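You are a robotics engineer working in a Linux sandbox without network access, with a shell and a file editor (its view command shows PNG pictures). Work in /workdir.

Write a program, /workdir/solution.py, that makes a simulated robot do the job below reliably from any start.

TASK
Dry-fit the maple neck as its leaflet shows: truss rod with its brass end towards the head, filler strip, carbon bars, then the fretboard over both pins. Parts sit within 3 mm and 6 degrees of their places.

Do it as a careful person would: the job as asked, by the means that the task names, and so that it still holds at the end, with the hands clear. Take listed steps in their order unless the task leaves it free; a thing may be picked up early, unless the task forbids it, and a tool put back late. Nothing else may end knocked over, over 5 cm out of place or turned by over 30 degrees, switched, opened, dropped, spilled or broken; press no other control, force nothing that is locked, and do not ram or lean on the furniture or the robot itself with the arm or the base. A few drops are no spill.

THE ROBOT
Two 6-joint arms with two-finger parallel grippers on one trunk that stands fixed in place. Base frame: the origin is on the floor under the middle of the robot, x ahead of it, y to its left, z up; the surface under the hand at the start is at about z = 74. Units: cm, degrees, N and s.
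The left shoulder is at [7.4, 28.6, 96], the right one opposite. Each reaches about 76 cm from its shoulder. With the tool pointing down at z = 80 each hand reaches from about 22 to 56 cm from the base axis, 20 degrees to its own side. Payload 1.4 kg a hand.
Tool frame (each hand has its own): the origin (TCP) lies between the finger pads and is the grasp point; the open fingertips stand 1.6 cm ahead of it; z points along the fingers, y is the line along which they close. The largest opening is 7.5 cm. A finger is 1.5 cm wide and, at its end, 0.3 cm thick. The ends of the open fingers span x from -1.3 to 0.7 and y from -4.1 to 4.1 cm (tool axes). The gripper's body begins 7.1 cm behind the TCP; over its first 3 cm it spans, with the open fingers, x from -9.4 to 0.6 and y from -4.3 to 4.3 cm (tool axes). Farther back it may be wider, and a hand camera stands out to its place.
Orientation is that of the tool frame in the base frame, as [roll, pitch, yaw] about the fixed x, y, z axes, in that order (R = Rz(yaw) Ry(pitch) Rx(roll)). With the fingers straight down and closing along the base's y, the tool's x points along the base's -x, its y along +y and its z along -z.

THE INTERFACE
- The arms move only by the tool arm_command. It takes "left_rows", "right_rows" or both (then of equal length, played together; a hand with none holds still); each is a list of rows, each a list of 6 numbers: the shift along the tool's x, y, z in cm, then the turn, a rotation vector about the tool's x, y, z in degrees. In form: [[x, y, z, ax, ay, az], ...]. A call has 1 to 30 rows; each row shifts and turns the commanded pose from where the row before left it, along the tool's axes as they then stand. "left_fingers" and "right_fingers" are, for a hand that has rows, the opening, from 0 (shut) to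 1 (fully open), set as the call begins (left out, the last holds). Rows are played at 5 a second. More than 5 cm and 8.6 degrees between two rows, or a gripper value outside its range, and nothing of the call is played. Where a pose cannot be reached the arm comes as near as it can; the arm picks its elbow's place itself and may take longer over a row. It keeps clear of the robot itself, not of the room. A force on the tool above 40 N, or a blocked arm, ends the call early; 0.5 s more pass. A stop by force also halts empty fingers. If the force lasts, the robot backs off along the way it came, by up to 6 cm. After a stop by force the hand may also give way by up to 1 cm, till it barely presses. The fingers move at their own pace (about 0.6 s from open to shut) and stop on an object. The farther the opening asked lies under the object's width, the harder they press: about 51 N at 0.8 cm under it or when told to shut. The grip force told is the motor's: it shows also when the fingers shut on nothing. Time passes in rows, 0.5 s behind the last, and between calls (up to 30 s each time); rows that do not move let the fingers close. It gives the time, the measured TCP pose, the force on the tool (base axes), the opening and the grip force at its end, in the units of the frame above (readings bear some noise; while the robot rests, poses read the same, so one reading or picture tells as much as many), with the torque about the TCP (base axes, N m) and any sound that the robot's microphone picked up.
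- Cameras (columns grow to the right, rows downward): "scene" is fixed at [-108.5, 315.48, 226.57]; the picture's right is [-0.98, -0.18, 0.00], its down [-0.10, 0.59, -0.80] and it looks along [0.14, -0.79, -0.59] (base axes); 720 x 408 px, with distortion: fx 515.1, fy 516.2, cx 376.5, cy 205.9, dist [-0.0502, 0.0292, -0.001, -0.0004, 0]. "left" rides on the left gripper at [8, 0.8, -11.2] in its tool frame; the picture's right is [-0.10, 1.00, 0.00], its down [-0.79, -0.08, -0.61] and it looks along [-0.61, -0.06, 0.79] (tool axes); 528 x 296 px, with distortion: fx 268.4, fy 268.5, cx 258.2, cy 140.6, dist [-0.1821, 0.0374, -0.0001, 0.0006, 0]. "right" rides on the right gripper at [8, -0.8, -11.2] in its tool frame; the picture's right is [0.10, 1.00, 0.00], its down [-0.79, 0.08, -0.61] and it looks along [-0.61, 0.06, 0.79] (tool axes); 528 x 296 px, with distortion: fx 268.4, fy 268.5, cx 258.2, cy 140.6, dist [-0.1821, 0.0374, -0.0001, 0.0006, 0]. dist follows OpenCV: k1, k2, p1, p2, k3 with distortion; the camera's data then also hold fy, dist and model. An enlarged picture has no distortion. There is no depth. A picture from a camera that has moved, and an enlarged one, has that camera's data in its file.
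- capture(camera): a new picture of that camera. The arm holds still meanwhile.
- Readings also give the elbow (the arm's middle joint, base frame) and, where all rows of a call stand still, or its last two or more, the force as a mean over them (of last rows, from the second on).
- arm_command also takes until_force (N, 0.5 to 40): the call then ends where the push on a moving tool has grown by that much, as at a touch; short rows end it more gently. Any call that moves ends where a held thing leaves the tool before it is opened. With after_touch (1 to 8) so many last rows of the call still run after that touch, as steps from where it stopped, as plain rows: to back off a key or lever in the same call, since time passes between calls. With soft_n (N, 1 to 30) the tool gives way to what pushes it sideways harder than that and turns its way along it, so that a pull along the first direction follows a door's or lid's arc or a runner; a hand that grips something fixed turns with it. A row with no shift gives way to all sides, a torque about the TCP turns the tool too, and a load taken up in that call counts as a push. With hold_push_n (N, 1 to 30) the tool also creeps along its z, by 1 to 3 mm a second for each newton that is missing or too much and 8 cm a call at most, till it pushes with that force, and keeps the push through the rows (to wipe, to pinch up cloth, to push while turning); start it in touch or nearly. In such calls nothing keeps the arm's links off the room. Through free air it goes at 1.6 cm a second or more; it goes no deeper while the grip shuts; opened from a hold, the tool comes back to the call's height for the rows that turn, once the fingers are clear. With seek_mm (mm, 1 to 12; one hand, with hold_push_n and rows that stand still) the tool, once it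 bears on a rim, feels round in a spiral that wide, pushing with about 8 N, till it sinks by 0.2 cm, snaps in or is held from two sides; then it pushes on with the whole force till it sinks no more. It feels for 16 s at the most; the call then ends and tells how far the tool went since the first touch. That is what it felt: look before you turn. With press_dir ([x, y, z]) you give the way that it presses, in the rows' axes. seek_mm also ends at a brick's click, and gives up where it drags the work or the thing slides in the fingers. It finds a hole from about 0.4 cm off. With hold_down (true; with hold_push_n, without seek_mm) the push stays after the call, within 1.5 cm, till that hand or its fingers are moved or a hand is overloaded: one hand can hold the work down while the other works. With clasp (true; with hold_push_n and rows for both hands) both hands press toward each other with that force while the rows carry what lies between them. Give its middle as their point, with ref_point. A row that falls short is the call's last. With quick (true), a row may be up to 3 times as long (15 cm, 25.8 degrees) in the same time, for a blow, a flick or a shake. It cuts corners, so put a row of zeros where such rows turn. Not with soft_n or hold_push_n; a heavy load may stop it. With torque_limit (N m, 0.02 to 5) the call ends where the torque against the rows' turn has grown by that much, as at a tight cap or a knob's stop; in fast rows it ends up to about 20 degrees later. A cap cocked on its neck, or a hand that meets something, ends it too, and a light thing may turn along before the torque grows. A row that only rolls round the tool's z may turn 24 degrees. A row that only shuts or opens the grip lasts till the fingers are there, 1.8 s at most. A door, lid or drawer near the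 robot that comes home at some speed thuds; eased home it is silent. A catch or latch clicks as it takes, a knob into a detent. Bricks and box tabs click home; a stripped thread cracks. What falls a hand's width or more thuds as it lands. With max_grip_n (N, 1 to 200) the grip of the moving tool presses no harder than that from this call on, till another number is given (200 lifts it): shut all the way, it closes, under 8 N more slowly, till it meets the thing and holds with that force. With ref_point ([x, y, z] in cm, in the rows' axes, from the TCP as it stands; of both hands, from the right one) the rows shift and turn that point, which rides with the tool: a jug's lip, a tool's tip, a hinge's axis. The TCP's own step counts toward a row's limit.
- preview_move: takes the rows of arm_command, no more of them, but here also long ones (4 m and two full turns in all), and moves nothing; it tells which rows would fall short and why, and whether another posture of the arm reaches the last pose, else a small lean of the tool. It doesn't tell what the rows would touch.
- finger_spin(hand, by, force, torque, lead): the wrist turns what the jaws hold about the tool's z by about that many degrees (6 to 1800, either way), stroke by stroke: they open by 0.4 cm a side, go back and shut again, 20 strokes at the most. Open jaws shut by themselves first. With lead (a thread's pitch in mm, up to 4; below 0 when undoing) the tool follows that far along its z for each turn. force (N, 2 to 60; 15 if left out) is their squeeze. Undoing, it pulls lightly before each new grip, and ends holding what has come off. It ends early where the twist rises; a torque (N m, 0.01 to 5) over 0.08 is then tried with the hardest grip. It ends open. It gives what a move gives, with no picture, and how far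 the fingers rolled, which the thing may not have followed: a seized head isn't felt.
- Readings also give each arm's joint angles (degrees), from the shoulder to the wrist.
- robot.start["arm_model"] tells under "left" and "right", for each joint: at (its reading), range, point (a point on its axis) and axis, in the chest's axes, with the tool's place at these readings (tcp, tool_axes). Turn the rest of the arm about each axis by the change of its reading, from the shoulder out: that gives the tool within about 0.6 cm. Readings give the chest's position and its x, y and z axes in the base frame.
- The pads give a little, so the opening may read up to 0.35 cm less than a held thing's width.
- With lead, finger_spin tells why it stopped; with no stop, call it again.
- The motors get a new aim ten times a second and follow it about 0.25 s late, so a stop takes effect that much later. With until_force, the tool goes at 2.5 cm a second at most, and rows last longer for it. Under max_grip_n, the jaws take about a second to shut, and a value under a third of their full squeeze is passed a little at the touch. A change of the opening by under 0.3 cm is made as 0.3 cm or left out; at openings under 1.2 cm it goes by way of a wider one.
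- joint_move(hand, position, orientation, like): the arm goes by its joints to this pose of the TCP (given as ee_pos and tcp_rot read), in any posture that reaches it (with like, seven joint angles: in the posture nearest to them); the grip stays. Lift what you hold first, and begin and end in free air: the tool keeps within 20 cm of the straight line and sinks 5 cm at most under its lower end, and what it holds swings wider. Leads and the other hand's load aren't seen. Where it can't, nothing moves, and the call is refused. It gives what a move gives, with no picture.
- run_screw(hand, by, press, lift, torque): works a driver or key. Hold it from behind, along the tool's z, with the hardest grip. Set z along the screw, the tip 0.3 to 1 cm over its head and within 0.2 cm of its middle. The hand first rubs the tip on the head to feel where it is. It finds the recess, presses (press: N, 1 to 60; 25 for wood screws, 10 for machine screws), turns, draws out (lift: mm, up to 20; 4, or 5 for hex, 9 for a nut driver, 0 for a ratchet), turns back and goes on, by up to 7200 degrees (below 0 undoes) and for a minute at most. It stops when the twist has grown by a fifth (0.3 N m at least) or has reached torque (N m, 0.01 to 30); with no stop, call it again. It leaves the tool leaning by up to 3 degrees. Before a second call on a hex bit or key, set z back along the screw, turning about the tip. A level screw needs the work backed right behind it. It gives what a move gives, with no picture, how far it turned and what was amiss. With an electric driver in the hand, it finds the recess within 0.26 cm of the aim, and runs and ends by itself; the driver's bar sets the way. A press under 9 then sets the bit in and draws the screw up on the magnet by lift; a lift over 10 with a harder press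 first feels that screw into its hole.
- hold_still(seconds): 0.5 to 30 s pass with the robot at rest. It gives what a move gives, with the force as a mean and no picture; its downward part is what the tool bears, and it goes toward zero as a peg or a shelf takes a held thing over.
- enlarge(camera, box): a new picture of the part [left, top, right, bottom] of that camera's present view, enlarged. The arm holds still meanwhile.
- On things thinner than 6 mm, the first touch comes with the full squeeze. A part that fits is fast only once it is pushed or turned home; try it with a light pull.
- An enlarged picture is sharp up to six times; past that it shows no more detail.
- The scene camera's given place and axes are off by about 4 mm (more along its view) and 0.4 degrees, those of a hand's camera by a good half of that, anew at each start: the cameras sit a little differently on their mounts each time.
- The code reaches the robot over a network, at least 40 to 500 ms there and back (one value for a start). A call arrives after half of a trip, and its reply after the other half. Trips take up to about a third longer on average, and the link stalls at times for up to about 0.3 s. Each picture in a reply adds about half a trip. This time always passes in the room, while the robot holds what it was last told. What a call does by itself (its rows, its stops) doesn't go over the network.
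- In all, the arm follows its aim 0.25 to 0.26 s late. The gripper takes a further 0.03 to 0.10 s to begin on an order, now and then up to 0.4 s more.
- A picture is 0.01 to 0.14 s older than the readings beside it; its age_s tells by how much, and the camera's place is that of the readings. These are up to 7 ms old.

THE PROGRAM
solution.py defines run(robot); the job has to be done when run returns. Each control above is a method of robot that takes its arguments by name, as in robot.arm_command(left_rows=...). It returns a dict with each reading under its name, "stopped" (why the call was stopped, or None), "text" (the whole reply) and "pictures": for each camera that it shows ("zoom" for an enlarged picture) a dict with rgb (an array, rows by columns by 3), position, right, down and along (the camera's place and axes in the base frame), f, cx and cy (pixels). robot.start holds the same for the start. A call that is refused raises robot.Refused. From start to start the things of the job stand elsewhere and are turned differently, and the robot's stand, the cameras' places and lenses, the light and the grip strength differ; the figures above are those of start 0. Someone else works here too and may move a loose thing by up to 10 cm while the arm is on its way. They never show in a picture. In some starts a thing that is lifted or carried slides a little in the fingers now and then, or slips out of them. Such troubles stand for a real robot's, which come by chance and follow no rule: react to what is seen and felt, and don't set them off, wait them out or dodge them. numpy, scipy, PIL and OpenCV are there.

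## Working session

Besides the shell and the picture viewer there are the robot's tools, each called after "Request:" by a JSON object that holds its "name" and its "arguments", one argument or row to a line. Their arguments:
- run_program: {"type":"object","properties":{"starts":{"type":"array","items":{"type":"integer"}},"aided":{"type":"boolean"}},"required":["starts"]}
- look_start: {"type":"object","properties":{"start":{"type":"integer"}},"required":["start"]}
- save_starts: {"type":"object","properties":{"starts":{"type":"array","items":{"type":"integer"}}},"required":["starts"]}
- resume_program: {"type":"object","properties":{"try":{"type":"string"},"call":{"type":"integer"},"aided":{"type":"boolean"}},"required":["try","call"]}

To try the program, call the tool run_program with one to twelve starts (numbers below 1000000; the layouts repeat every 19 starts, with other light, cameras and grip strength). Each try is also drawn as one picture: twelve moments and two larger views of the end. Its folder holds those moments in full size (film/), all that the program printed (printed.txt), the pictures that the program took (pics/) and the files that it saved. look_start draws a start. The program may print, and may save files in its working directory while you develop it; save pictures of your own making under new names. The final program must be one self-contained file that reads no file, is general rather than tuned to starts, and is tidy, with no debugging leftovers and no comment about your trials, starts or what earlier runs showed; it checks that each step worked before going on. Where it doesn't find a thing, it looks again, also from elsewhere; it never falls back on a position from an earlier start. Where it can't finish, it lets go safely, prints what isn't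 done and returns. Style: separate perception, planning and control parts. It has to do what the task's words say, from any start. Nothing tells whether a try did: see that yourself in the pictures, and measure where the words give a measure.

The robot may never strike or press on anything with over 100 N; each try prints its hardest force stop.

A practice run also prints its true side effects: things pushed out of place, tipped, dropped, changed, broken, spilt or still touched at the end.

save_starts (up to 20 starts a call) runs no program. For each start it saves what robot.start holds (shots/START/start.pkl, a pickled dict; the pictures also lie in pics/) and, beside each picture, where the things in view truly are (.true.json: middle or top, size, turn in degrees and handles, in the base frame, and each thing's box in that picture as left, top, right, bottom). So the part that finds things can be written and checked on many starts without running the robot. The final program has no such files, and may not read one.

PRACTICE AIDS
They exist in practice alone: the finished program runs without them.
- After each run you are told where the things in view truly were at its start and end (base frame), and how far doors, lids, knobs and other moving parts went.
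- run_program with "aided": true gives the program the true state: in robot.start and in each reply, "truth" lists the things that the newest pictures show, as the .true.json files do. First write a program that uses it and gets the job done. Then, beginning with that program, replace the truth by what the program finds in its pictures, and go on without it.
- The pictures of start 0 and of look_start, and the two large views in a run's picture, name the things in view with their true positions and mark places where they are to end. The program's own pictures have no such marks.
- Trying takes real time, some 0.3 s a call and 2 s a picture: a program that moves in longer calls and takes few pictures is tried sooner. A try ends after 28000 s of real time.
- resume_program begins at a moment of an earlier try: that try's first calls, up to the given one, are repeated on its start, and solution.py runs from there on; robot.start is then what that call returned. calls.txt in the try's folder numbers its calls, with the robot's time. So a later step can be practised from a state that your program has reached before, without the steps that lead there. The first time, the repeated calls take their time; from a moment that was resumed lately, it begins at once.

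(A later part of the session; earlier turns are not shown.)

```bash
cd /workdir && ls dev && wc -l dev/c*.py && cat dev/c1*.py dev/c2*.py
```

```text
__pycache__
ba0.pkl
ba0.py
ba1.pkl
ba1.py
board0.pkl
build.py
c1_geom.py
c2_models.py
c3_vision.py
c4_belief.py
c5_find.py
c6_plan.py
c7_control.py
c8_survey.py
c9_job.py
cc.py
collect.py
core.py
core_old.py
dbg.py
ed.py
err0.py
ev.py
final.py
fit0.py
gp.py
harness.py
init.pkl
jc.py
kin.py
lay.py
lib.py
ml.py
neckpics.pkl
o1.py
o2.py
o3.py
o4.py
o5.py
o6.py
o7.py
old_job.txt
rp.py
sh.py
sol_board.py
sol_stub.py
t1.py
t2.py
t3.py
t4.py
t5.py
t6.py
t7.py
tr.py
tx.py
vis.py
   195 dev/c1_geom.py
   157 dev/c2_models.py
   172 dev/c3_vision.py
   255 dev/c4_belief.py
   133 dev/c5_find.py
   248 dev/c6_plan.py
   158 dev/c7_control.py
   181 dev/c8_survey.py
   449 dev/c9_job.py
    16 dev/cc.py
    19 dev/collect.py
  1948 dev/core.py
  1272 dev/core_old.py
  5203 total
import contextlib
import itertools

import cv2
import numpy as np
from scipy.spatial import ConvexHull
from scipy.spatial.transform import Rotation

rad = np.radians
HANDS = ("left", "right")
X_AXIS, Y_AXIS, Z_AXIS = np.eye(3)


# ======================================================================================
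# Geometry (cm and radians; poses are 4 x 4 matrices, twists are (shift, turn))
# ======================================================================================

CROSS = np.array([np.cross(np.eye(3), axis) for axis in np.eye(3)]).reshape(3, 9)


def skew(v):
    return (v @ CROSS).reshape(3, 3)


def rotation(vector):
    vector = np.asarray(vector, float)
    angle = np.linalg.norm(vector, axis=-1)[..., None, None]
    k = (vector @ CROSS).reshape(*vector.shape[:-1], 3, 3) / (angle + 1e-30)
    return np.eye(3) + np.sin(angle) * k + (1 - np.cos(angle)) * k @ k


def turn_of(matrix):
    return Rotation.from_matrix(matrix[..., :3, :3]).as_rotvec()


def pose_of(matrix, shift):
    pose = np.zeros((*np.broadcast_shapes(np.shape(matrix)[:-2], np.shape(shift)[:-1]), 4, 4))
    pose[..., :3, :3], pose[..., :3, 3], pose[..., 3, 3] = matrix, shift, 1
    return pose


def frame(shift=(0, 0, 0), turn=(0, 0, 0)):
    return pose_of(turn if np.ndim(turn) == 2 else rotation(turn), shift)


def inverse(pose):
    matrix = np.swapaxes(pose[..., :3, :3], -1, -2)
    return pose_of(matrix, -(matrix @ pose[..., :3, 3:])[..., 0])


def apply(pose, points):
    shift = pose[:3, 3] if pose.ndim == 2 else pose[..., None, :3, 3]
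    return np.asarray(points, float) @ np.swapaxes(pose[..., :3, :3], -1, -2) + shift


def turned_about(point, matrix):
    return pose_of(matrix, point - matrix @ point)


def adjoint(pose):
    """Maps a twist in the pose's own axes to a twist about the base's origin."""
    r = pose[:3, :3]
    return np.block([[r, skew(pose[:3, 3]) @ r], [np.zeros((3, 3)), r]])


def unit(v):
    return v / (np.linalg.norm(v, axis=-1, keepdims=True) + 1e-12)


def heading(pose):
    return np.arctan2(pose[1, 0], pose[0, 0])


class Hull:
    """A convex solid."""

    def __init__(self, corners):
        self.corners = np.asarray(corners, float)
        planes = ConvexHull(self.corners).equations
        self.planes = planes[np.unique(planes.round(5), axis=0, return_index=True)[1]]

    def blocks(self, eye, points, margin):
        """Which lines of sight from eye to the points pass within margin of the solid."""
        start = self.planes[:, :3] @ eye + self.planes[:, 3] - margin
        rate = (points - eye) @ self.planes[:, :3].T
        at = -start / np.where(np.abs(rate) < 1e-9, 1e-9, rate)
        enter = np.where(rate < 0, at, 0).max(axis=1)
        leave = np.where(rate >= 0, at, 1).min(axis=1)
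        return np.maximum(enter, 0) < np.minimum(leave, 1)

    def distance(self, points):
        """A lower bound of the points' distance; negative inside."""
        return (points @ self.planes[:, :3].T + self.planes[:, 3]).max(axis=-1)


def box(xs, ys, zs):
    return Hull([(x, y, z) for x in xs for y in ys for z in zs])


class Chain:
    """Forward and inverse kinematics of one arm. Postures and poses may come in arrays of any shape."""

    MOVING = [0, 1, 3, 4, 5, 6]
    LEVEL = rad([0, 0, 90, 0, 90, 0])  # the upper arm stands upright, and the forearm and the tool point ahead
    MASSES = np.array([0, 1.47, 0.98, 0.46, 0.4, 0.8])
    HAND_BALLS = np.array([(-4.5, 0, -14, 4.5), (-4.5, -3.5, -8.5, 5), (-4.5, 3.5, -8.5, 5), (3, 0, -12.5, 3),
                           (8, 0, -12, 3.2), (-1.2, -3.3, -2.5, 2.8), (-1.2, 3.3, -2.5, 2.8), (0, -3, 0.5, 1.5),
                           (0, 3, 0.5, 1.5)])

    def __init__(self, start, hand):
        model = start["arm_model"][hand]
        chest = frame(start["chest position"], Rotation.from_matrix(np.transpose(start["chest axes"])).as_matrix())
        self.low, self.high = (rad(model["range"])[self.MOVING] + rad([3, -3])).T
        self.low[2] = max(self.low[2], rad(24))  # the elbow stays on one side of its straight position
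        self.home = rad(model["at"])[self.MOVING]
        self.points = apply(chest, model["point"])[self.MOVING]
        self.axes = unit(np.array(model["axis"])[self.MOVING]) @ chest[:3, :3].T
        self.tool = chest @ frame(model["tcp"], Rotation.from_matrix(np.transpose(model["tool_axes"])).as_matrix())
        self.tool, self.points, self.axes = self.links(self.LEVEL)
        self.home = self.LEVEL

    def links(self, q):
        """The tool's pose, and a point and the direction of each joint's axis."""
        turns = rotation((q - self.home)[..., None] * self.axes)
        pose, points, axes = np.broadcast_to(np.eye(4), (*q.shape[:-1], 4, 4)), [], []
        for joint, (point, axis) in enumerate(zip(self.points, self.axes)):
            points.append(pose[..., :3, :3] @ point + pose[..., :3, 3])
            axes.append(pose[..., :3, :3] @ axis)
            pose = pose @ turned_about(point, turns[..., joint, :, :])
        return pose @ self.tool, np.stack(points, axis=-2), np.stack(axes, axis=-2)

    def forward(self, q):
        return self.links(q)[0]

    def twists(self, q):
        """The tool's twist, about the base's origin, for each joint."""
        _, points, axes = self.links(q)
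        return np.c_[np.cross(points, axes), axes].T

    def inverse(self, tool):
        """The posture for a tool pose, in closed form; NaN where the arm is too short."""
        p, axes = self.points, self.axes
        wrist = p[5] + (p[4] - p[5]) @ axes[5] * axes[5]
        upper, fore, last = (complex(*(b - a)[::2]) for a, b in ((p[1], p[2]), (p[2], p[3]), (p[3], wrist)))
        goal = tool[..., :3, :3] @ apply(inverse(self.tool), wrist) + tool[..., :3, 3] - p[0]
        yaw = np.arctan2(goal[..., 1], goal[..., 0])
        turn = rotation(-yaw[..., None] * Z_AXIS) @ tool[..., :3, :3]
        pitch, swing = np.arctan2(turn[..., 2, 2], turn[..., 0, 2]), np.arcsin(np.clip(turn[..., 1, 2], -1, 1))
        reach = (np.hypot(goal[..., 0], goal[..., 1]) + 1j * goal[..., 2] - complex(*(p[1] - p[0])[::2])
                 - last * np.exp(1j * pitch))
        cosine = (abs(reach) ** 2 - abs(upper) ** 2 - abs(fore) ** 2) / (2 * abs(upper * fore))
        bend = np.arccos(np.where(np.abs(cosine) <= 1, cosine, np.nan))
        elbow = bend + np.angle(fore / upper)
        shoulder = np.angle((upper + fore * np.exp(-1j * elbow)) * np.conj(reach))
        roll = np.arctan2(turn[..., 1, 0], turn[..., 1, 1])
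        signs = np.sign([axes[0, 2], 1, 1, 1, axes[4, 2], axes[5, 0]])
        angles = np.stack([yaw, shoulder, elbow, -pitch - shoulder - elbow, swing, roll], axis=-1)
        return self.LEVEL + signs * ((angles + np.pi) % (2 * np.pi) - np.pi)

    def room(self, q):
        """How far each joint is from its nearer limit; negative beyond it."""
        return np.nan_to_num(np.minimum(q - self.low, self.high - q), nan=-1)

    def weight_torques(self, q):
        tool, p, axes = self.links(q)
        centres = np.concatenate([(p[..., :-1, :] + p[..., 1:, :]) / 2, (2 * p[..., 5:, :] + tool[..., None, :3, 3]) / 3], -2)
        carried = np.triu(np.tile(self.MASSES, (6, 1)))
        levers = carried @ centres - carried.sum(axis=1)[:, None] * p
        return (axes * np.cross(levers, -0.0981 * Z_AXIS)).sum(axis=-1)

    def balls(self, q):
        """Spheres (x, y, z, radius) that enclose the arm (the first twelve), its gripper and its camera."""
        tool, p, _ = self.links(q)
        along = np.r_[np.linspace(1, 3, 11), 4]
        links = np.maximum(1 - np.abs(along[:, None] - np.arange(6)), 0) @ p
        centres = np.concatenate([links, apply(tool, self.HAND_BALLS[:, :3])], axis=-2)
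        radii = np.broadcast_to(np.r_[[4.5] * 12, self.HAND_BALLS[:, 3]], centres.shape[:-1])
        return np.concatenate([centres, radii[..., None]], axis=-1)


def clearance(balls, others):
    """The least gap between each set of spheres and the other spheres."""
    others = others.reshape(-1, 4)
    squares = (balls[..., None, :3] ** 2).sum(axis=-1) + (others[:, :3] ** 2).sum(axis=1) - 2 * balls[..., :3] @ others[:, :3].T
    return (np.sqrt(np.abs(squares)) - balls[..., 3:] - others[:, 3]).min(axis=(-2, -1))


def pointing_down(facing, lean=0.0, roll=0.0):
    """A tool orientation: the camera faces this heading, the fingers lean toward it and roll round it."""
    turns = [rotation(np.multiply.outer(*pair)) for pair in ((facing, Z_AXIS), (roll, X_AXIS), (lean, -Y_AXIS))]
    return turns[0] @ turns[1] @ turns[2] @ np.diag([-1.0, 1, -1])


def raised(pose, height):
    return frame(height * Z_AXIS) @ pose


# ======================================================================================
# Models of the things. The neck, the board and each strip have their own frame:
# x toward the head, z up, the origin on the top face.
# ======================================================================================

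TABLE_Z = 74.0
REST_HEIGHT = 1.2       # the rests hold the parts this far over the table
NECK_HEIGHT = 3.4       # the neck's top face over the table
NECK_LENGTH = 46.0
SIDE_CHANNEL_Y = 1.38
PINS = np.array([(-21.8, 1.9, 0.0), (21.5, -1.5, 0.0)])  # at the heel and at the head
PIN_HEIGHT = 0.62
SLEEVE_X, NUT_X = -1.1, 20.55  # the middles of the truss rod's blue sleeve and of its brass end
DOTS = [(14.57, 0), (8.63, 0), (3.34, 0), (-1.37, 0), (-7.5, 1.1), (-7.5, -1.1), (-12.64, 0), (-15.6, 0), (-18.24, 0)]
JIG_HALF_WIDTH = 5.0    # the jig's plate and clamps reach this far from the neck's middle
SUPPORT_X = 13.0        # the board's rest bears it this far from its middle
TIP_Z = 1.6             # the fingertips ahead of the TCP
TIP_X = (-0.5, 0.6)     # the span of their flat end
FULL_GAP = 7.5

# How the colour (red, green, blue) changes across an edge, toward its left.
ANY_STEP, BRIGHTER, BLUER, YELLOWER = np.array([(0, 0, 0), (0.4, 0.5, 0.1), (-0.7, 0, 0.7), (0.6, 0, -0.6)])


class Shape:
    """The edges of a rigid thing that show in pictures, and the solids that hide what lies behind."""

    def __init__(self, tolerance, solids=(), finest=np.inf):
        self.tolerance = tolerance  # how far the real edges may lie from these
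        self.finest = finest        # edges this close to each other have to show apart
        self.solids = list(solids)
        self.screens = []           # the solids that may hide some of the thing's own edges
        self.points, self.along, self.inward, self.step = np.zeros((4, 0, 3))
        self.faces = np.zeros((0, 2, 3))
        self.edge, self.long = np.zeros(0, int), np.zeros(0, bool)

    def add(self, points, along, faces, step, long):
        count = len(points)
        along = np.broadcast_to(along, (count, 3))
        self.points = np.r_[self.points, points]
        self.along = np.r_[self.along, along]
        self.inward = np.r_[self.inward, np.cross(faces[0], along)]
        self.faces = np.r_[self.faces, np.broadcast_to(faces, (count, 2, 3))]
        self.edge = np.r_[self.edge, np.full(count, self.edge.max(initial=-1) + 1)]
        self.step = np.r_[self.step, np.tile(step, (count, 1))]
        self.long = np.r_[self.long, np.full(count, long)]

    def line(self, a, b, faces=(Z_AXIS, Z_AXIS), step=ANY_STEP):
        """An edge between two faces, of which the first lies on its left."""
        a, b = np.array(a, float), np.array(b, float)
        length = np.linalg.norm(b - a)
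        gap = min(0.25 * length, 0.25)
        steps = np.linspace(gap, length - gap, max(3, int(length / 0.12)))
        self.add(a + np.outer(steps / length, b - a), (b - a) / length, faces, step, length > 8)

    def border(self, corners, z=0.0, step=ANY_STEP):
        """Edges from corner to corner of a level face, which lies on the left of the way."""
        for a, b in zip(corners, corners[1:]):
            self.line((*a, z), (*b, z), step=step)

    def ring(self, centre, radius, step):
        """A level circle; step is the change of colour toward its inside."""
        angles = np.linspace(0, 2 * np.pi, 12, endpoint=False)
        outward = np.c_[np.cos(angles), np.sin(angles), 0 * angles]
        self.add(centre + radius * outward, np.cross(Z_AXIS, outward), (Z_AXIS, Z_AXIS), step, False)

    def slab(self, corners, height):
        """All edges of a flat solid whose top face has these corners, counterclockwise."""
        top = np.array([(*corner, 0.0) for corner in corners])
        down = -height * Z_AXIS
        sides = np.cross(unit(np.roll(top, -1, axis=0) - top), Z_AXIS)
        for a, b, side, side_before in zip(top, np.roll(top, -1, axis=0), sides, np.roll(sides, 1, axis=0)):
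            self.line(a, b, (Z_AXIS, side))
            self.line(a + down, b + down, (side, -Z_AXIS))
            self.line(a, a + down, (side, side_before))
        self.solids.append(Hull(np.r_[top, top + down]))


def rectangle(x0, x1, half_width, y=0.0):
    return [(x0, y - half_width), (x1, y - half_width), (x1, y + half_width), (x0, y + half_width)]


def neck_shape():
    """The neck on its jig, which still shows when the board covers the neck."""
    outline = [(23, 2.35), (-23, 3.0), (-23, -3.0), (23, -2.35)]
    shape = Shape(0.008, [Hull([(x, y, z) for x, y in outline for z in (-0.06, -NECK_HEIGHT)])], 0.62)
    slot = [(23, -0.52), (20.4, -0.52), (20.4, -0.36), (-20.6, -0.36), (-20.6, 0.36), (20.4, 0.36), (20.4, 0.52),
            (23, 0.52)]
    for rim in (outline + slot, *(rectangle(-18.6, 18.6, 0.31, side * SIDE_CHANNEL_Y)[::-1] for side in (-1, 1))):
        shape.border(rim + rim[:1], step=BRIGHTER)
    shape.border(np.roll(rectangle(-25.49, 23, JIG_HALF_WIDTH), 2, axis=0).tolist(), -2.23)
    for side in (-1, 1):
        shape.ring((-24.31, 4.1 * side, -2.17), 0.37, BLUER)
        for x in (-18, 18):  # a clamp and its screw
            shape.border([(x + side * dx, side * y) for dx, y in ((1.98, 3.1), (1.98, 4.69), (-1.98, 4.69), (-1.98, 3.1))], -1.34)
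            shape.ring((x, 3.8 * side, -1.27), 0.37, BLUER)
            shape.solids.append(box((x - 2, x + 2), (2.4 * side, 4.7 * side), (-2.2, -1.4)))
    shape.solids.append(box((-25.4, 42), (-4.95, 4.95), (-NECK_HEIGHT, -2.3)))
    shape.screens = shape.solids
    return shape


def strip_shape(length, width, height):
    shape = Shape(0.025)
    shape.slab(rectangle(-length / 2, length / 2, width / 2), height)
    return shape


def rod_shape():
    shape = Shape(0.03, [box((19.45, 21.65), (-0.4, 0.4), (-0.9, -0.05))])
    shape.slab(rectangle(-21.65, 19.42, 0.31), 0.95)
    sleeve = np.abs(shape.points[:, 0] - SLEEVE_X) < 19.05  # its edges are rounded
    shape.points[sleeve] -= 0.03 * np.sign(shape.points[sleeve] + 0.5 * Z_AXIS) * (0, 1, 1)
    for x, step in ((-20.15, BLUER), (17.95, -BLUER), (19.47, YELLOWER)):  # steel, blue sleeve, steel, brass
        shape.line((x, 0.31, 0), (x, -0.31, 0), step=step)
        shape.line((x, -0.31, 0), (x, -0.31, -0.95), (-Y_AXIS, -Y_AXIS), step)
        shape.line((x, 0.31, -0.95), (x, 0.31, 0), (Y_AXIS, Y_AXIS), step)
    return shape


def board_shape():
    shape = Shape(0.015)
    shape.slab([(23, 2.3), (-23, 2.95), (-23, -2.95), (23, -2.3)], 0.6)
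    for dot in DOTS:
        shape.ring((*dot, 0), 0.305, BRIGHTER)
    for hole in PINS:
        shape.ring(hole, 0.38, BRIGHTER)
        shape.ring(hole, 0.205, -BRIGHTER)
    return shape


def fingertip_shape():
    """The outline of the fully open fingers' ends, as the hand's own camera sees it."""
    shape = Shape(0.008)
    for side in (-1, 1):
        for a, b in (((-0.45, 0, 1.6), (0.5, 0, 1.6)), ((-0.65, 0, 1.48), (-1.95, 0, -0.08)),
                     ((0.6, 0.29, 1.5), (0.6, 0.6, -0.2)), ((0.6, 0.02, 1.6), (0.6, 0.2, 1.6))):
            a, b = ((x, side * (y + 3.785), z) for x, y, z in (a, b))
            shape.line(a, b, (-Z_AXIS, X_AXIS))
    return shape


def finger_solids(side):
    """One finger in the tool's axes, as it stands with the gripper shut."""
    sections = [(TIP_Z, TIP_X[0], 0.28), (-0.5, -2.3, 0.75), (-3.7, -5.2, 2.1), (-5.0, -9.3, 2.5), (-6.8, -9.3, 2.5)]
    return [Hull([(x, side * y, z) for z, back, thick in pair for x in (back, 0.6) for y in (0, thick)])
            for pair in zip(sections, sections[1:])]


FINGERS = {side: finger_solids(side) for side in (-1, 1)}
BEAM_FRONT = 15.7  # the trunk's beam carries the arms, and reaches this far over the table
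BEAM = box((-15, BEAM_FRONT), (-41.5, 41.5), (79.5, 86.6))
TRUNK = [box((-15, 16.5), (-42, 42), (74, 88)), box((0, 12), (-35, 35), (74, 99)), box((-5, 5), (-5, 5), (74, 140))]
GRIPPER_BODY = box((-9.6, 0.8), (-4.6, 4.6), (-13.0, -6.7))
HAND_CAMERA = box((7.2, 10.4), (-2.1, 2.1), (-13.6, -10.4))
```

```bash
cd /workdir && cat dev/c3*.py dev/c4*.py
```

```text
# ======================================================================================
# Perception 1: fitting a shape's edges to a picture
# ======================================================================================

class Picture:
    def __init__(self, data):
        self.rgb = cv2.GaussianBlur(np.asarray(data["rgb"], np.float32), (0, 0), 0.7)
        self.size = np.array(self.rgb.shape[1::-1])
        self.focal = np.array([data["f"], data.get("fy") or data["f"]])
        self.centre = np.array([data["cx"], data["cy"]]) - 0.5
        self.dist = data.get("dist")
        axes = np.transpose([data["right"], data["down"], data["along"]])
        self.told_pose = frame(data["position"], Rotation.from_matrix(axes).as_matrix())

    def project(self, points):
        """Pixels of points in the camera's axes; far outside the picture for points out of view."""
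        xy = points[..., :2] / np.maximum(points[..., 2:], 1e-3)
        r2 = (xy ** 2).sum(axis=-1, keepdims=True)
        if self.dist is not None:
            k1, k2, p1, p2, k3 = self.dist
            r = np.minimum(r2, 3.0)
            skewed = 2 * xy * (xy @ [[p2], [p1]]) + r * [p2, p1]
            xy = xy * (1 + r * (k1 + r * (k2 + r * k3))) + skewed
        return np.where((r2 < 3.0) & (points[..., 2:] > 1), xy * self.focal + self.centre, -1e4)

    def contains(self, pixels, border=0):
        return ((pixels >= border) & (pixels <= self.size - 1 - border)).all(axis=-1)

    def colours(self, pixels):
        flat = pixels.reshape(-1, 2).astype(np.float32)
        grid = np.r_[flat, np.zeros((-len(flat) % 500 + 500, 2), np.float32)].reshape(-1, 500, 2)
        found = cv2.remap(self.rgb, grid, None, cv2.INTER_LINEAR, borderMode=cv2.BORDER_REPLICATE)
        return found.reshape(-1, 3)[:len(flat)].reshape(*pixels.shape[:-1], 3)


class EdgeSamples:
    """Spaced points of a shape's visible edges, with the colour steps found across each of them."""

    STEP = 0.5  # pixels between the places tried across an edge

    def __init__(self, picture, shape, pose, hidden):
        """pose is the shape's in the camera's axes; hidden tells which points in these axes are covered."""
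        points = apply(pose, shape.points)
        pixels = picture.project(points)
        facing = np.einsum("nfk,nk->nf", shape.faces @ pose[:3, :3].T, -unit(points)).max(axis=1) > 0.08
        slant = np.abs((np.cross(shape.along, shape.inward) @ pose[:3, :3].T * unit(points)).sum(axis=1))
        resolved = shape.finest * (slant + 1e-9) * picture.focal[0] > 1.6 * points[:, 2]
        index = np.flatnonzero(facing & resolved & picture.contains(pixels, 4))
        walked = np.cumsum(np.minimum(np.linalg.norm(np.diff(pixels[index], axis=0, prepend=0), axis=1), 20))
        spacing = np.where(shape.long[index], 9, 2.5)
        index = index[(np.diff(walked // spacing, prepend=-1) != 0) | (np.diff(shape.edge[index], prepend=-1) != 0)]
        index = index[~hidden(points[index])]
        for solid in shape.screens:
            index = index[~solid.blocks(inverse(pose)[:3, 3], shape.points[index], 0.05)]

        self.picture, self.shape, self.index, self.count = picture, shape, index, len(index)
        self.pixels, self.long = pixels[index], shape.long[index]
        self.tangents = unit(self.pixels_at(pose, 0.01 * shape.along[index]) - self.pixels)
        self.normals = self.tangents @ [[0, 1], [-1, 0]]
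        inward = self.pixels_at(pose, 0.01 * shape.inward[index]) - self.pixels
        self.normals *= np.where((inward * self.normals).sum(axis=1) < 0, -1, 1)[:, None]
        self.rates = self.rates_at(pose)
        # The points of one edge err together, so a long edge counts as a few independent points only.
        company = np.bincount(shape.edge[index], minlength=1)[shape.edge[index]]
        self.share = np.minimum(1, np.where(self.long, 4, 2) / np.maximum(company, 1))
        self.error = np.hypot(0.3, shape.tolerance * picture.focal[0] / points[index, 2])

    def pixels_at(self, pose, shift=0):
        return self.picture.project(apply(pose, self.shape.points[self.index] + shift))

    def offsets_at(self, pose):
        return ((self.pixels_at(pose) - self.pixels) * self.normals).sum(axis=1)

    def rates_at(self, pose):
        """How far each point moves across its edge, in pixels, for a twist in the shape's axes."""
        here = self.offsets_at(pose)
        slope = np.transpose([((self.pixels_at(pose, 1e-3 * axis) - self.pixels) * self.normals).sum(axis=1) - here
                              for axis in np.eye(3)]) / 1e-3
        return np.c_[slope, np.cross(self.shape.points[self.index], slope)]

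    def scan(self, reach):
        """Finds the steps within reach pixels: their strength (0 to 1) and exact offset for each place tried."""
        half = int(reach / self.STEP) + 3
        self.places = np.arange(-half, half + 1) * self.STEP
        lines = self.pixels[:, None] + self.places[:, None] * self.normals[:, None]
        sideways = (self.tangents * np.where(self.long, 2.0, 0.6)[:, None])[:, None]
        profile = sum(self.picture.colours(lines + k * sideways) for k in (-1, 0, 1)) / 3
        change = np.gradient(profile, self.STEP, axis=1)
        step = self.shape.step[self.index, None]
        slope = np.where(step.any(axis=2), (change * step).sum(axis=2), np.sqrt((change ** 2).mean(axis=2)))
        before, after = np.roll(slope, 1, axis=1), np.roll(slope, -1, axis=1)
        peak = (slope >= before) & (slope > after) & (slope > 1.2) & self.picture.contains(lines, 1)
        peak[:, [0, -1]] = False
        contrast = np.maximum(slope, 0) / (profile.mean(axis=2) + 25)
        self.strength = peak * contrast ** 2 / (contrast ** 2 + 0.05 ** 2)
        self.exact = self.places + peak * self.STEP * (before - after) / 2 / np.minimum(before + after - 2 * slope, -1e-6)

    def pull(self, width):
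        """Tables for each place: how much edge lies within about width pixels, and where."""
        kernel = np.exp(-0.5 * ((self.places[:, None] - self.places) / width) ** 2)
        amount = self.strength @ kernel
        return amount, (self.strength * self.exact) @ kernel / (amount + 1e-9)

    def look_up(self, table, offsets):
        columns = np.clip(np.rint((offsets - self.places[0]) / self.STEP).astype(int), 0, len(self.places) - 1)
        return table[np.arange(self.count), columns]

    def information(self, weights, rates=None):
        rates = self.rates if rates is None else rates
        return rates.T @ (rates * (weights * self.share / self.error ** 2)[:, None])

    def best_twist(self, mean, spread, starts, reach):
        """Draws each start to the edges near it, and gives the twist that then fits best."""
        self.scan(reach)
        twists, prior = starts, np.linalg.inv(spread)
        squares = (self.rates[:, :, None] * self.rates[:, None, :]).reshape(-1, 36)
        finest = max(0.8, np.median(self.error))
        for width in np.geomspace(max(finest, min(reach / 6, 4)), finest, 3):
            amount, target = self.pull(width)
            for _ in range(3):
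                offsets = twists @ self.rates.T
                near = self.look_up(amount, offsets)
                weights = near / (near + 0.25) * np.sqrt(self.share) / width ** 2
                normal = (weights @ squares).reshape(-1, 6, 6) + prior
                drawn = (weights * self.look_up(target, offsets)) @ self.rates + prior @ mean
                twists = np.linalg.solve(normal, drawn[..., None])[..., 0]
        fit = np.minimum(self.look_up(amount, twists @ self.rates.T), 1) @ np.sqrt(self.share)
        return twists[np.argmax(fit - 0.25 * (((twists - mean) @ prior) * (twists - mean)).sum(axis=1))]

    def match(self):
        """Pairs each point with the step that lies on it, if there is one."""
        self.scan(3 * self.error.max() + 1)
        closeness = self.strength * np.exp(-0.5 * (self.exact / (0.5 + self.error[:, None])) ** 2)
        rows, columns = np.arange(self.count), closeness.argmax(axis=1)
        self.found, self.weights = self.exact[rows, columns], closeness[rows, columns]
        self.quality, self.end_quality = self.matched(self.index >= 0), self.matched(~self.long)
        self.evidence = np.sqrt(self.share) @ (np.minimum(1, 2.5 * self.weights) - 0.6)

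    def matched(self, chosen):
        """The share of these points that lie on a step; NaN if they are too few to tell."""
        if chosen.sum() < 8:
            return np.nan
        return np.average(np.minimum(1, 2.5 * self.weights[chosen]), weights=np.sqrt(self.share[chosen]))


def fit_shape(picture, shape, pose, spread, hidden):
    """The shape's pose that fits the picture best, near pose (spread: covariance of a twist), and its matches."""
    random = np.random.default_rng(0)
    best, open_spread = pose, spread
    for _ in range(4):
        samples = EdgeSamples(picture, shape, best, hidden)
        if samples.count < 8:
            return None, None
        doubt = np.sqrt(((samples.rates @ open_spread) * samples.rates).sum(axis=1))
        reach = np.clip(3 * np.percentile(doubt, 95) + 2, 4, 70)
        starts = random.multivariate_normal(np.zeros(6), 1.5 * open_spread, int(np.clip(12 * reach - 40, 4, 400)))
        starts[0] = 0
        back = inverse(best) @ pose
        twist = samples.best_twist(np.r_[back[:3, 3], turn_of(back)], spread, starts, reach)
        best = best @ frame(twist[:3], twist[3:])
        if reach < 6:
            break
        # The long edges are now in place; what they leave open is searched again.
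        open_spread = np.linalg.inv(np.linalg.inv(open_spread) + 0.02 * samples.information(samples.long)
                                    + 1e-3 * samples.information(~samples.long))
    samples = EdgeSamples(picture, shape, best, hidden)
    if samples.count < 8:
        return None, None
    samples.match()
    return best, samples


# ======================================================================================
# Perception 2: one estimate (a Kalman filter) of the arms' errors and the things' poses
# ======================================================================================

# What a picture shows of a thing: nothing; long edges, but no end where one should be; long edges only; an end too.
ABSENT, ENDLESS, SIDES, WHOLE = range(4)


class Body:
    """A rigid thing. Its pose is anchor, in its holder's tool axes or the base's, changed by a twist of the state."""

    def __init__(self, name, kind, shape, size=(0, 0, 0), seat=(0, 0, 0), depth=0.0, balance=0.0):
        self.name, self.kind, self.shape = name, kind, shape
        self.length, self.width, self.height = size
        self.seat = np.array(seat, float)  # where its origin belongs, in the neck's axes
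        self.depth = depth                 # how far the fingertips reach down its sides
        self.balance = balance             # the x of its centre of mass
        self.anchor, self.holder, self.slot = None, None, None
        self.fitted = False

    def axis(self, count=15):
        return np.linspace(-0.5, 0.5, count)[:, None] * self.length * X_AXIS

    def end_patch(self, end, span):
        """Points round one end of the body, and so far along it."""
        return np.array([(end * (self.length / 2 - x), y, 0) for x in np.linspace(-2.5, span, 8) for y in (-3.2, 3.2)])


class ArmState:
    """What the robot reports of one arm, and where its errors lie in the state."""

    SIZE = 30

    def __init__(self, start, hand, first):
        self.hand, self.chain = hand, Chain(start, hand)
        self.offsets, self.sag, self.play, self.slack, self.mount = (
            slice(k, k + 6) for k in range(first, first + self.SIZE, 6))
        self.side = np.zeros(6)  # the way that each joint last turned
        self.read(start)
        self.picture = self.lens = Picture(start["pictures"][hand])
        self.told_mount = inverse(self.told) @ self.picture.told_pose
        self.tips = Body("fingertips", "fingertips", fingertip_shape())
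        self.tips.anchor, self.tips.holder = np.eye(4), hand

    def read(self, reply):
        turn = Rotation.from_euler("xyz", reply[self.hand + "_tcp_rot"], degrees=True).as_matrix()
        self.told = frame(reply[self.hand + "_ee_pos"], turn)
        self.motors = rad(reply[self.hand + "_joint angles"])[Chain.MOVING]
        self.gap = reply[self.hand + "_finger_gap"]


class Belief:
    OFFSET = rad([2.0, 1.5, 1.5, 3.0, 3.0, 3.0])        # joint zero errors
    SAG = rad([0.0, 0.17, 0.1, 0.3, 0.5, 0.0])          # bending for each N m of weight
    SAG_DOUBT = rad([0.01, 0.15, 0.2, 0.5, 1.0, 0.3])
    SLACK = rad([0.2, 0, 0, 0, 0.03, 0.03])             # how far a link stays behind its motor
    SLACK_DOUBT = rad([0.08, 0.01, 0.01, 0.01, 0.08, 0.08])
    PLAY = rad([0.13, 0.08, 0.1, 0.15, 0.15, 0.18])     # the part that changes from move to move
    MOUNT = np.r_[0.2, 0.2, 0.3, rad([0.3] * 3)]

    def __init__(self, start, bodies):
        self.arms = {hand: ArmState(start, hand, ArmState.SIZE * k) for k, hand in enumerate(HANDS)}
        self.bodies = bodies
        for k, body in enumerate(bodies):
            body.slot = slice(2 * ArmState.SIZE + 6 * k, 2 * ArmState.SIZE + 6 * k + 6)
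        self.state = np.zeros(bodies[-1].slot.stop)
        self.spread = np.eye(len(self.state))
        for arm in self.arms.values():
            self.state[arm.sag], self.state[arm.slack] = self.SAG, self.SLACK
            for slot, doubt in ((arm.offsets, self.OFFSET), (arm.sag, self.SAG_DOUBT), (arm.play, self.PLAY),
                                (arm.slack, self.SLACK_DOUBT), (arm.mount, self.MOUNT)):
                self.spread[slot, slot] = np.diag(doubt ** 2)

    def saved(self):
        return self.state.copy(), self.spread.copy()

    def restore(self, saved):
        self.state, self.spread = (values.copy() for values in saved)

    # ---- the arms

    def read(self, reply):
        for arm in self.arms.values():
            before = arm.motors
            arm.read(reply)
            self.shake(arm.hand, np.exp(-np.abs(arm.motors - before).max() / rad(3)))

    def shake(self, hand, kept, scale=1):
        """Keeps only this share of what is known of the arm's play."""
        play = self.arms[hand].play
        self.state[play] *= kept
        self.spread[play] *= kept
        self.spread[:, play] *= kept
        self.spread[play, play] += np.diag((1 - kept ** 2) * (scale * self.PLAY) ** 2)

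    def joints(self, hand):
        """The arm's posture: the motors' readings without the slack."""
        arm = self.arms[hand]
        return arm.motors - self.state[arm.slack] * arm.side

    def true_joints(self, hand, joints=None):
        arm = self.arms[hand]
        joints = self.joints(hand) if joints is None else joints
        return joints + self.state[arm.offsets] + self.state[arm.play] + self.state[arm.sag] * arm.chain.weight_torques(joints)

    def tool(self, hand):
        arm = self.arms[hand]
        true, read = arm.chain.forward(np.array([self.true_joints(hand), arm.motors]))
        return true @ inverse(read) @ arm.told

    def mount(self, hand):
        arm = self.arms[hand]
        return arm.told_mount @ frame(*self.state[arm.mount].reshape(2, 3))

    def camera(self, hand):
        return self.tool(hand) @ self.mount(hand)

    def tool_rates(self, hand):
        """The twist of the tool, about the base's origin, for each entry of the state."""
        arm = self.arms[hand]
        rates, twists = np.zeros((6, len(self.state))), arm.chain.twists(self.true_joints(hand))
        rates[:, arm.offsets] = rates[:, arm.play] = twists
        rates[:, arm.sag] = twists * arm.chain.weight_torques(arm.motors)
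        rates[:, arm.slack] = -twists * arm.side
        return rates

    # ---- the things

    def local(self, body):
        return body.anchor @ frame(*self.state[body.slot].reshape(2, 3)) if body.slot else body.anchor

    def pose(self, body):
        return self.tool(body.holder) @ self.local(body) if body.holder else self.local(body)

    def body_rates(self, body):
        rates = self.tool_rates(body.holder) if body.holder else np.zeros((6, len(self.state)))
        if body.slot:
            rates[:, body.slot] += adjoint(self.pose(body))
        return rates

    def held(self, hand):
        return [body for body in self.bodies if body.holder == hand]

    def in_fingers(self, hand, body):
        return -0.3 < self.arms[hand].gap - body.width < 0.3 + 0.1 * body.width

    def put(self, body, pose, doubt):
        """Forgets what was known of the body; it is now thought to lie at pose."""
        body.anchor, body.holder = pose, None
        self.state[body.slot] = self.spread[body.slot] = self.spread[:, body.slot] = 0
        self.loosen(body, doubt)

    def loosen(self, body, doubt):
        """The body may have moved by about so many cm along and degrees round its own axes. A held strip cannot roll."""
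        free = (1, 1, 1, body.holder is None or body.kind == "board", 1, 1)
        self.spread[body.slot, body.slot] += np.diag((np.r_[doubt[:3], rad(doubt[3:])] * free) ** 2 + 1e-10)

    def hand_over(self, body, holder):
        """From now on the body moves with this hand, or (None) stays where it is."""
        pose, rates = self.pose(body), self.body_rates(body)
        change = np.eye(len(self.state))
        change[body.slot] = adjoint(inverse(pose)) @ (rates - self.tool_rates(holder) if holder else rates)
        self.spread = change @ self.spread @ change.T
        body.anchor, body.holder = inverse(self.tool(holder)) @ pose if holder else pose, holder
        self.state[body.slot] = 0

    def learn(self, rates, surprise, doubt):
        """Takes in a measurement that is linear in the state."""
        gain = self.spread @ rates.T @ np.linalg.inv(rates @ self.spread @ rates.T + np.diag(np.square(doubt)))
        self.state = self.state + gain @ surprise
        self.spread = self.spread - gain @ rates @ self.spread

    # ---- pictures

    def take(self, hand, data):
        arm = self.arms[hand]
        arm.picture = Picture(data)
        arm.told = arm.picture.told_pose @ inverse(arm.told_mount)
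        return arm.picture

    def hider(self, hand, bodies=()):
        """A test of which points, in the axes of this hand's camera, are covered by the robot or by these things."""
        camera = self.camera(hand)
        solids = [(self.pose(body), solid, 0.03) for body in bodies for solid in body.shape.solids]
        solids.append((np.eye(4), BEAM, 0.5))
        for arm in self.arms.values():
            tool, margin = self.tool(arm.hand), 0.15 if arm.hand == hand else 0.4
            solids.append((tool, GRIPPER_BODY, margin))
            solids += [(tool @ frame(side * arm.gap / 2 * Y_AXIS), solid, margin)
                       for side in FINGERS for solid in FINGERS[side]]
        solids = [(inverse(pose) @ camera, solid, margin) for pose, solid, margin in solids]

        balls = np.concatenate([arm.chain.balls(self.true_joints(arm.hand))[:12 if arm.hand == hand else 17]
                                for arm in self.arms.values()])
        centres = apply(inverse(camera), balls[:, :3])

        def hidden(points):
            nearest = np.clip(unit(points) @ centres.T, 0, np.linalg.norm(points, axis=1, keepdims=True))
            by_arms = ((centres ** 2).sum(axis=1) - 2 * nearest * (unit(points) @ centres.T) + nearest ** 2 < balls[:, 3] ** 2)
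            by_solids = [solid.blocks(pose[:3, 3], apply(pose, points), margin) for pose, solid, margin in solids]
            return by_arms.any(axis=1) | np.any(by_solids, axis=0)
        return hidden

    def relative(self, hand, body):
        """The body's pose in the camera's axes, and its twist there for each entry of the state."""
        pose, camera = self.pose(body), self.camera(hand)
        rates = self.body_rates(body) - self.tool_rates(hand)
        rates[:, self.arms[hand].mount] -= adjoint(camera)
        return inverse(camera) @ pose, adjoint(inverse(pose)) @ rates

    def match(self, hand, body, slide=0.0):
        """Seeks the body's edges in the hand's last picture, as far out as it is in doubt."""
        pose, rates = self.relative(hand, body)
        spread = rates @ self.spread @ rates.T + np.diag([slide ** 2, 0, 0, 0, 0, 0]) + 1e-9 * np.eye(6)
        others = [other for other in self.bodies if other is not body and other.anchor is not None and not other.fitted]
        hidden = self.hider(hand, others) if body.slot else lambda points: np.zeros(len(points), bool)
        return fit_shape(self.arms[hand].picture, body.shape, pose, spread, hidden)[1]

    def absorb(self, hand, body, samples):
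        """Corrects the estimate by matched edges."""
        before = self.state
        for round_ in range(5):
            pose, rates = self.relative(hand, body)
            miss = samples.found - samples.offsets_at(pose)
            weights = samples.weights / (1 + (miss / (2 * samples.error)) ** 2) if round_ > 1 else samples.weights
            moves = samples.rates_at(pose)
            information = samples.information(weights, moves)
            wanted = moves.T @ (weights * samples.share / samples.error ** 2 * miss)
            gain = self.spread @ rates.T @ np.linalg.inv(np.eye(6) + information @ rates @ self.spread @ rates.T)
            self.state = before + gain @ (wanted + information @ rates @ (self.state - before))
        self.spread = self.spread - gain @ information @ rates @ self.spread
        self.spread = (self.spread + self.spread.T) / 2
        # A large correction spoils the linear picture of what has been measured before; that counts as more play.
        jolt = max(np.abs(self.state - before)[arm.offsets].max() for arm in self.arms.values())
        for arm in self.arms.values():
            self.spread[arm.play, arm.play] += (0.15 * jolt) ** 2 * np.eye(6)

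    def observe(self, hand, body, enough):
        """Fits the body in the hand's last picture, and tells what of it is there; None if it is out of view."""
        samples = self.match(hand, body)
        if samples is None:
            return None
        if samples.quality < enough:
            return ABSENT
        if body.kind != "neck" and samples.end_quality < 0.7:
            slid = self.match(hand, body, 1.0)
            if slid is not None and slid.quality >= enough and slid.end_quality > max(0.55, samples.end_quality + 0.2):
                self.loosen(body, (1.0, 0, 0, 0, 0, 0))
                samples = slid
        if samples.end_quality < 0.5:
            samples.weights = samples.weights * samples.long
        self.absorb(hand, body, samples)
        return SIDES if np.isnan(samples.end_quality) else WHOLE if samples.end_quality >= 0.5 else ENDLESS
```

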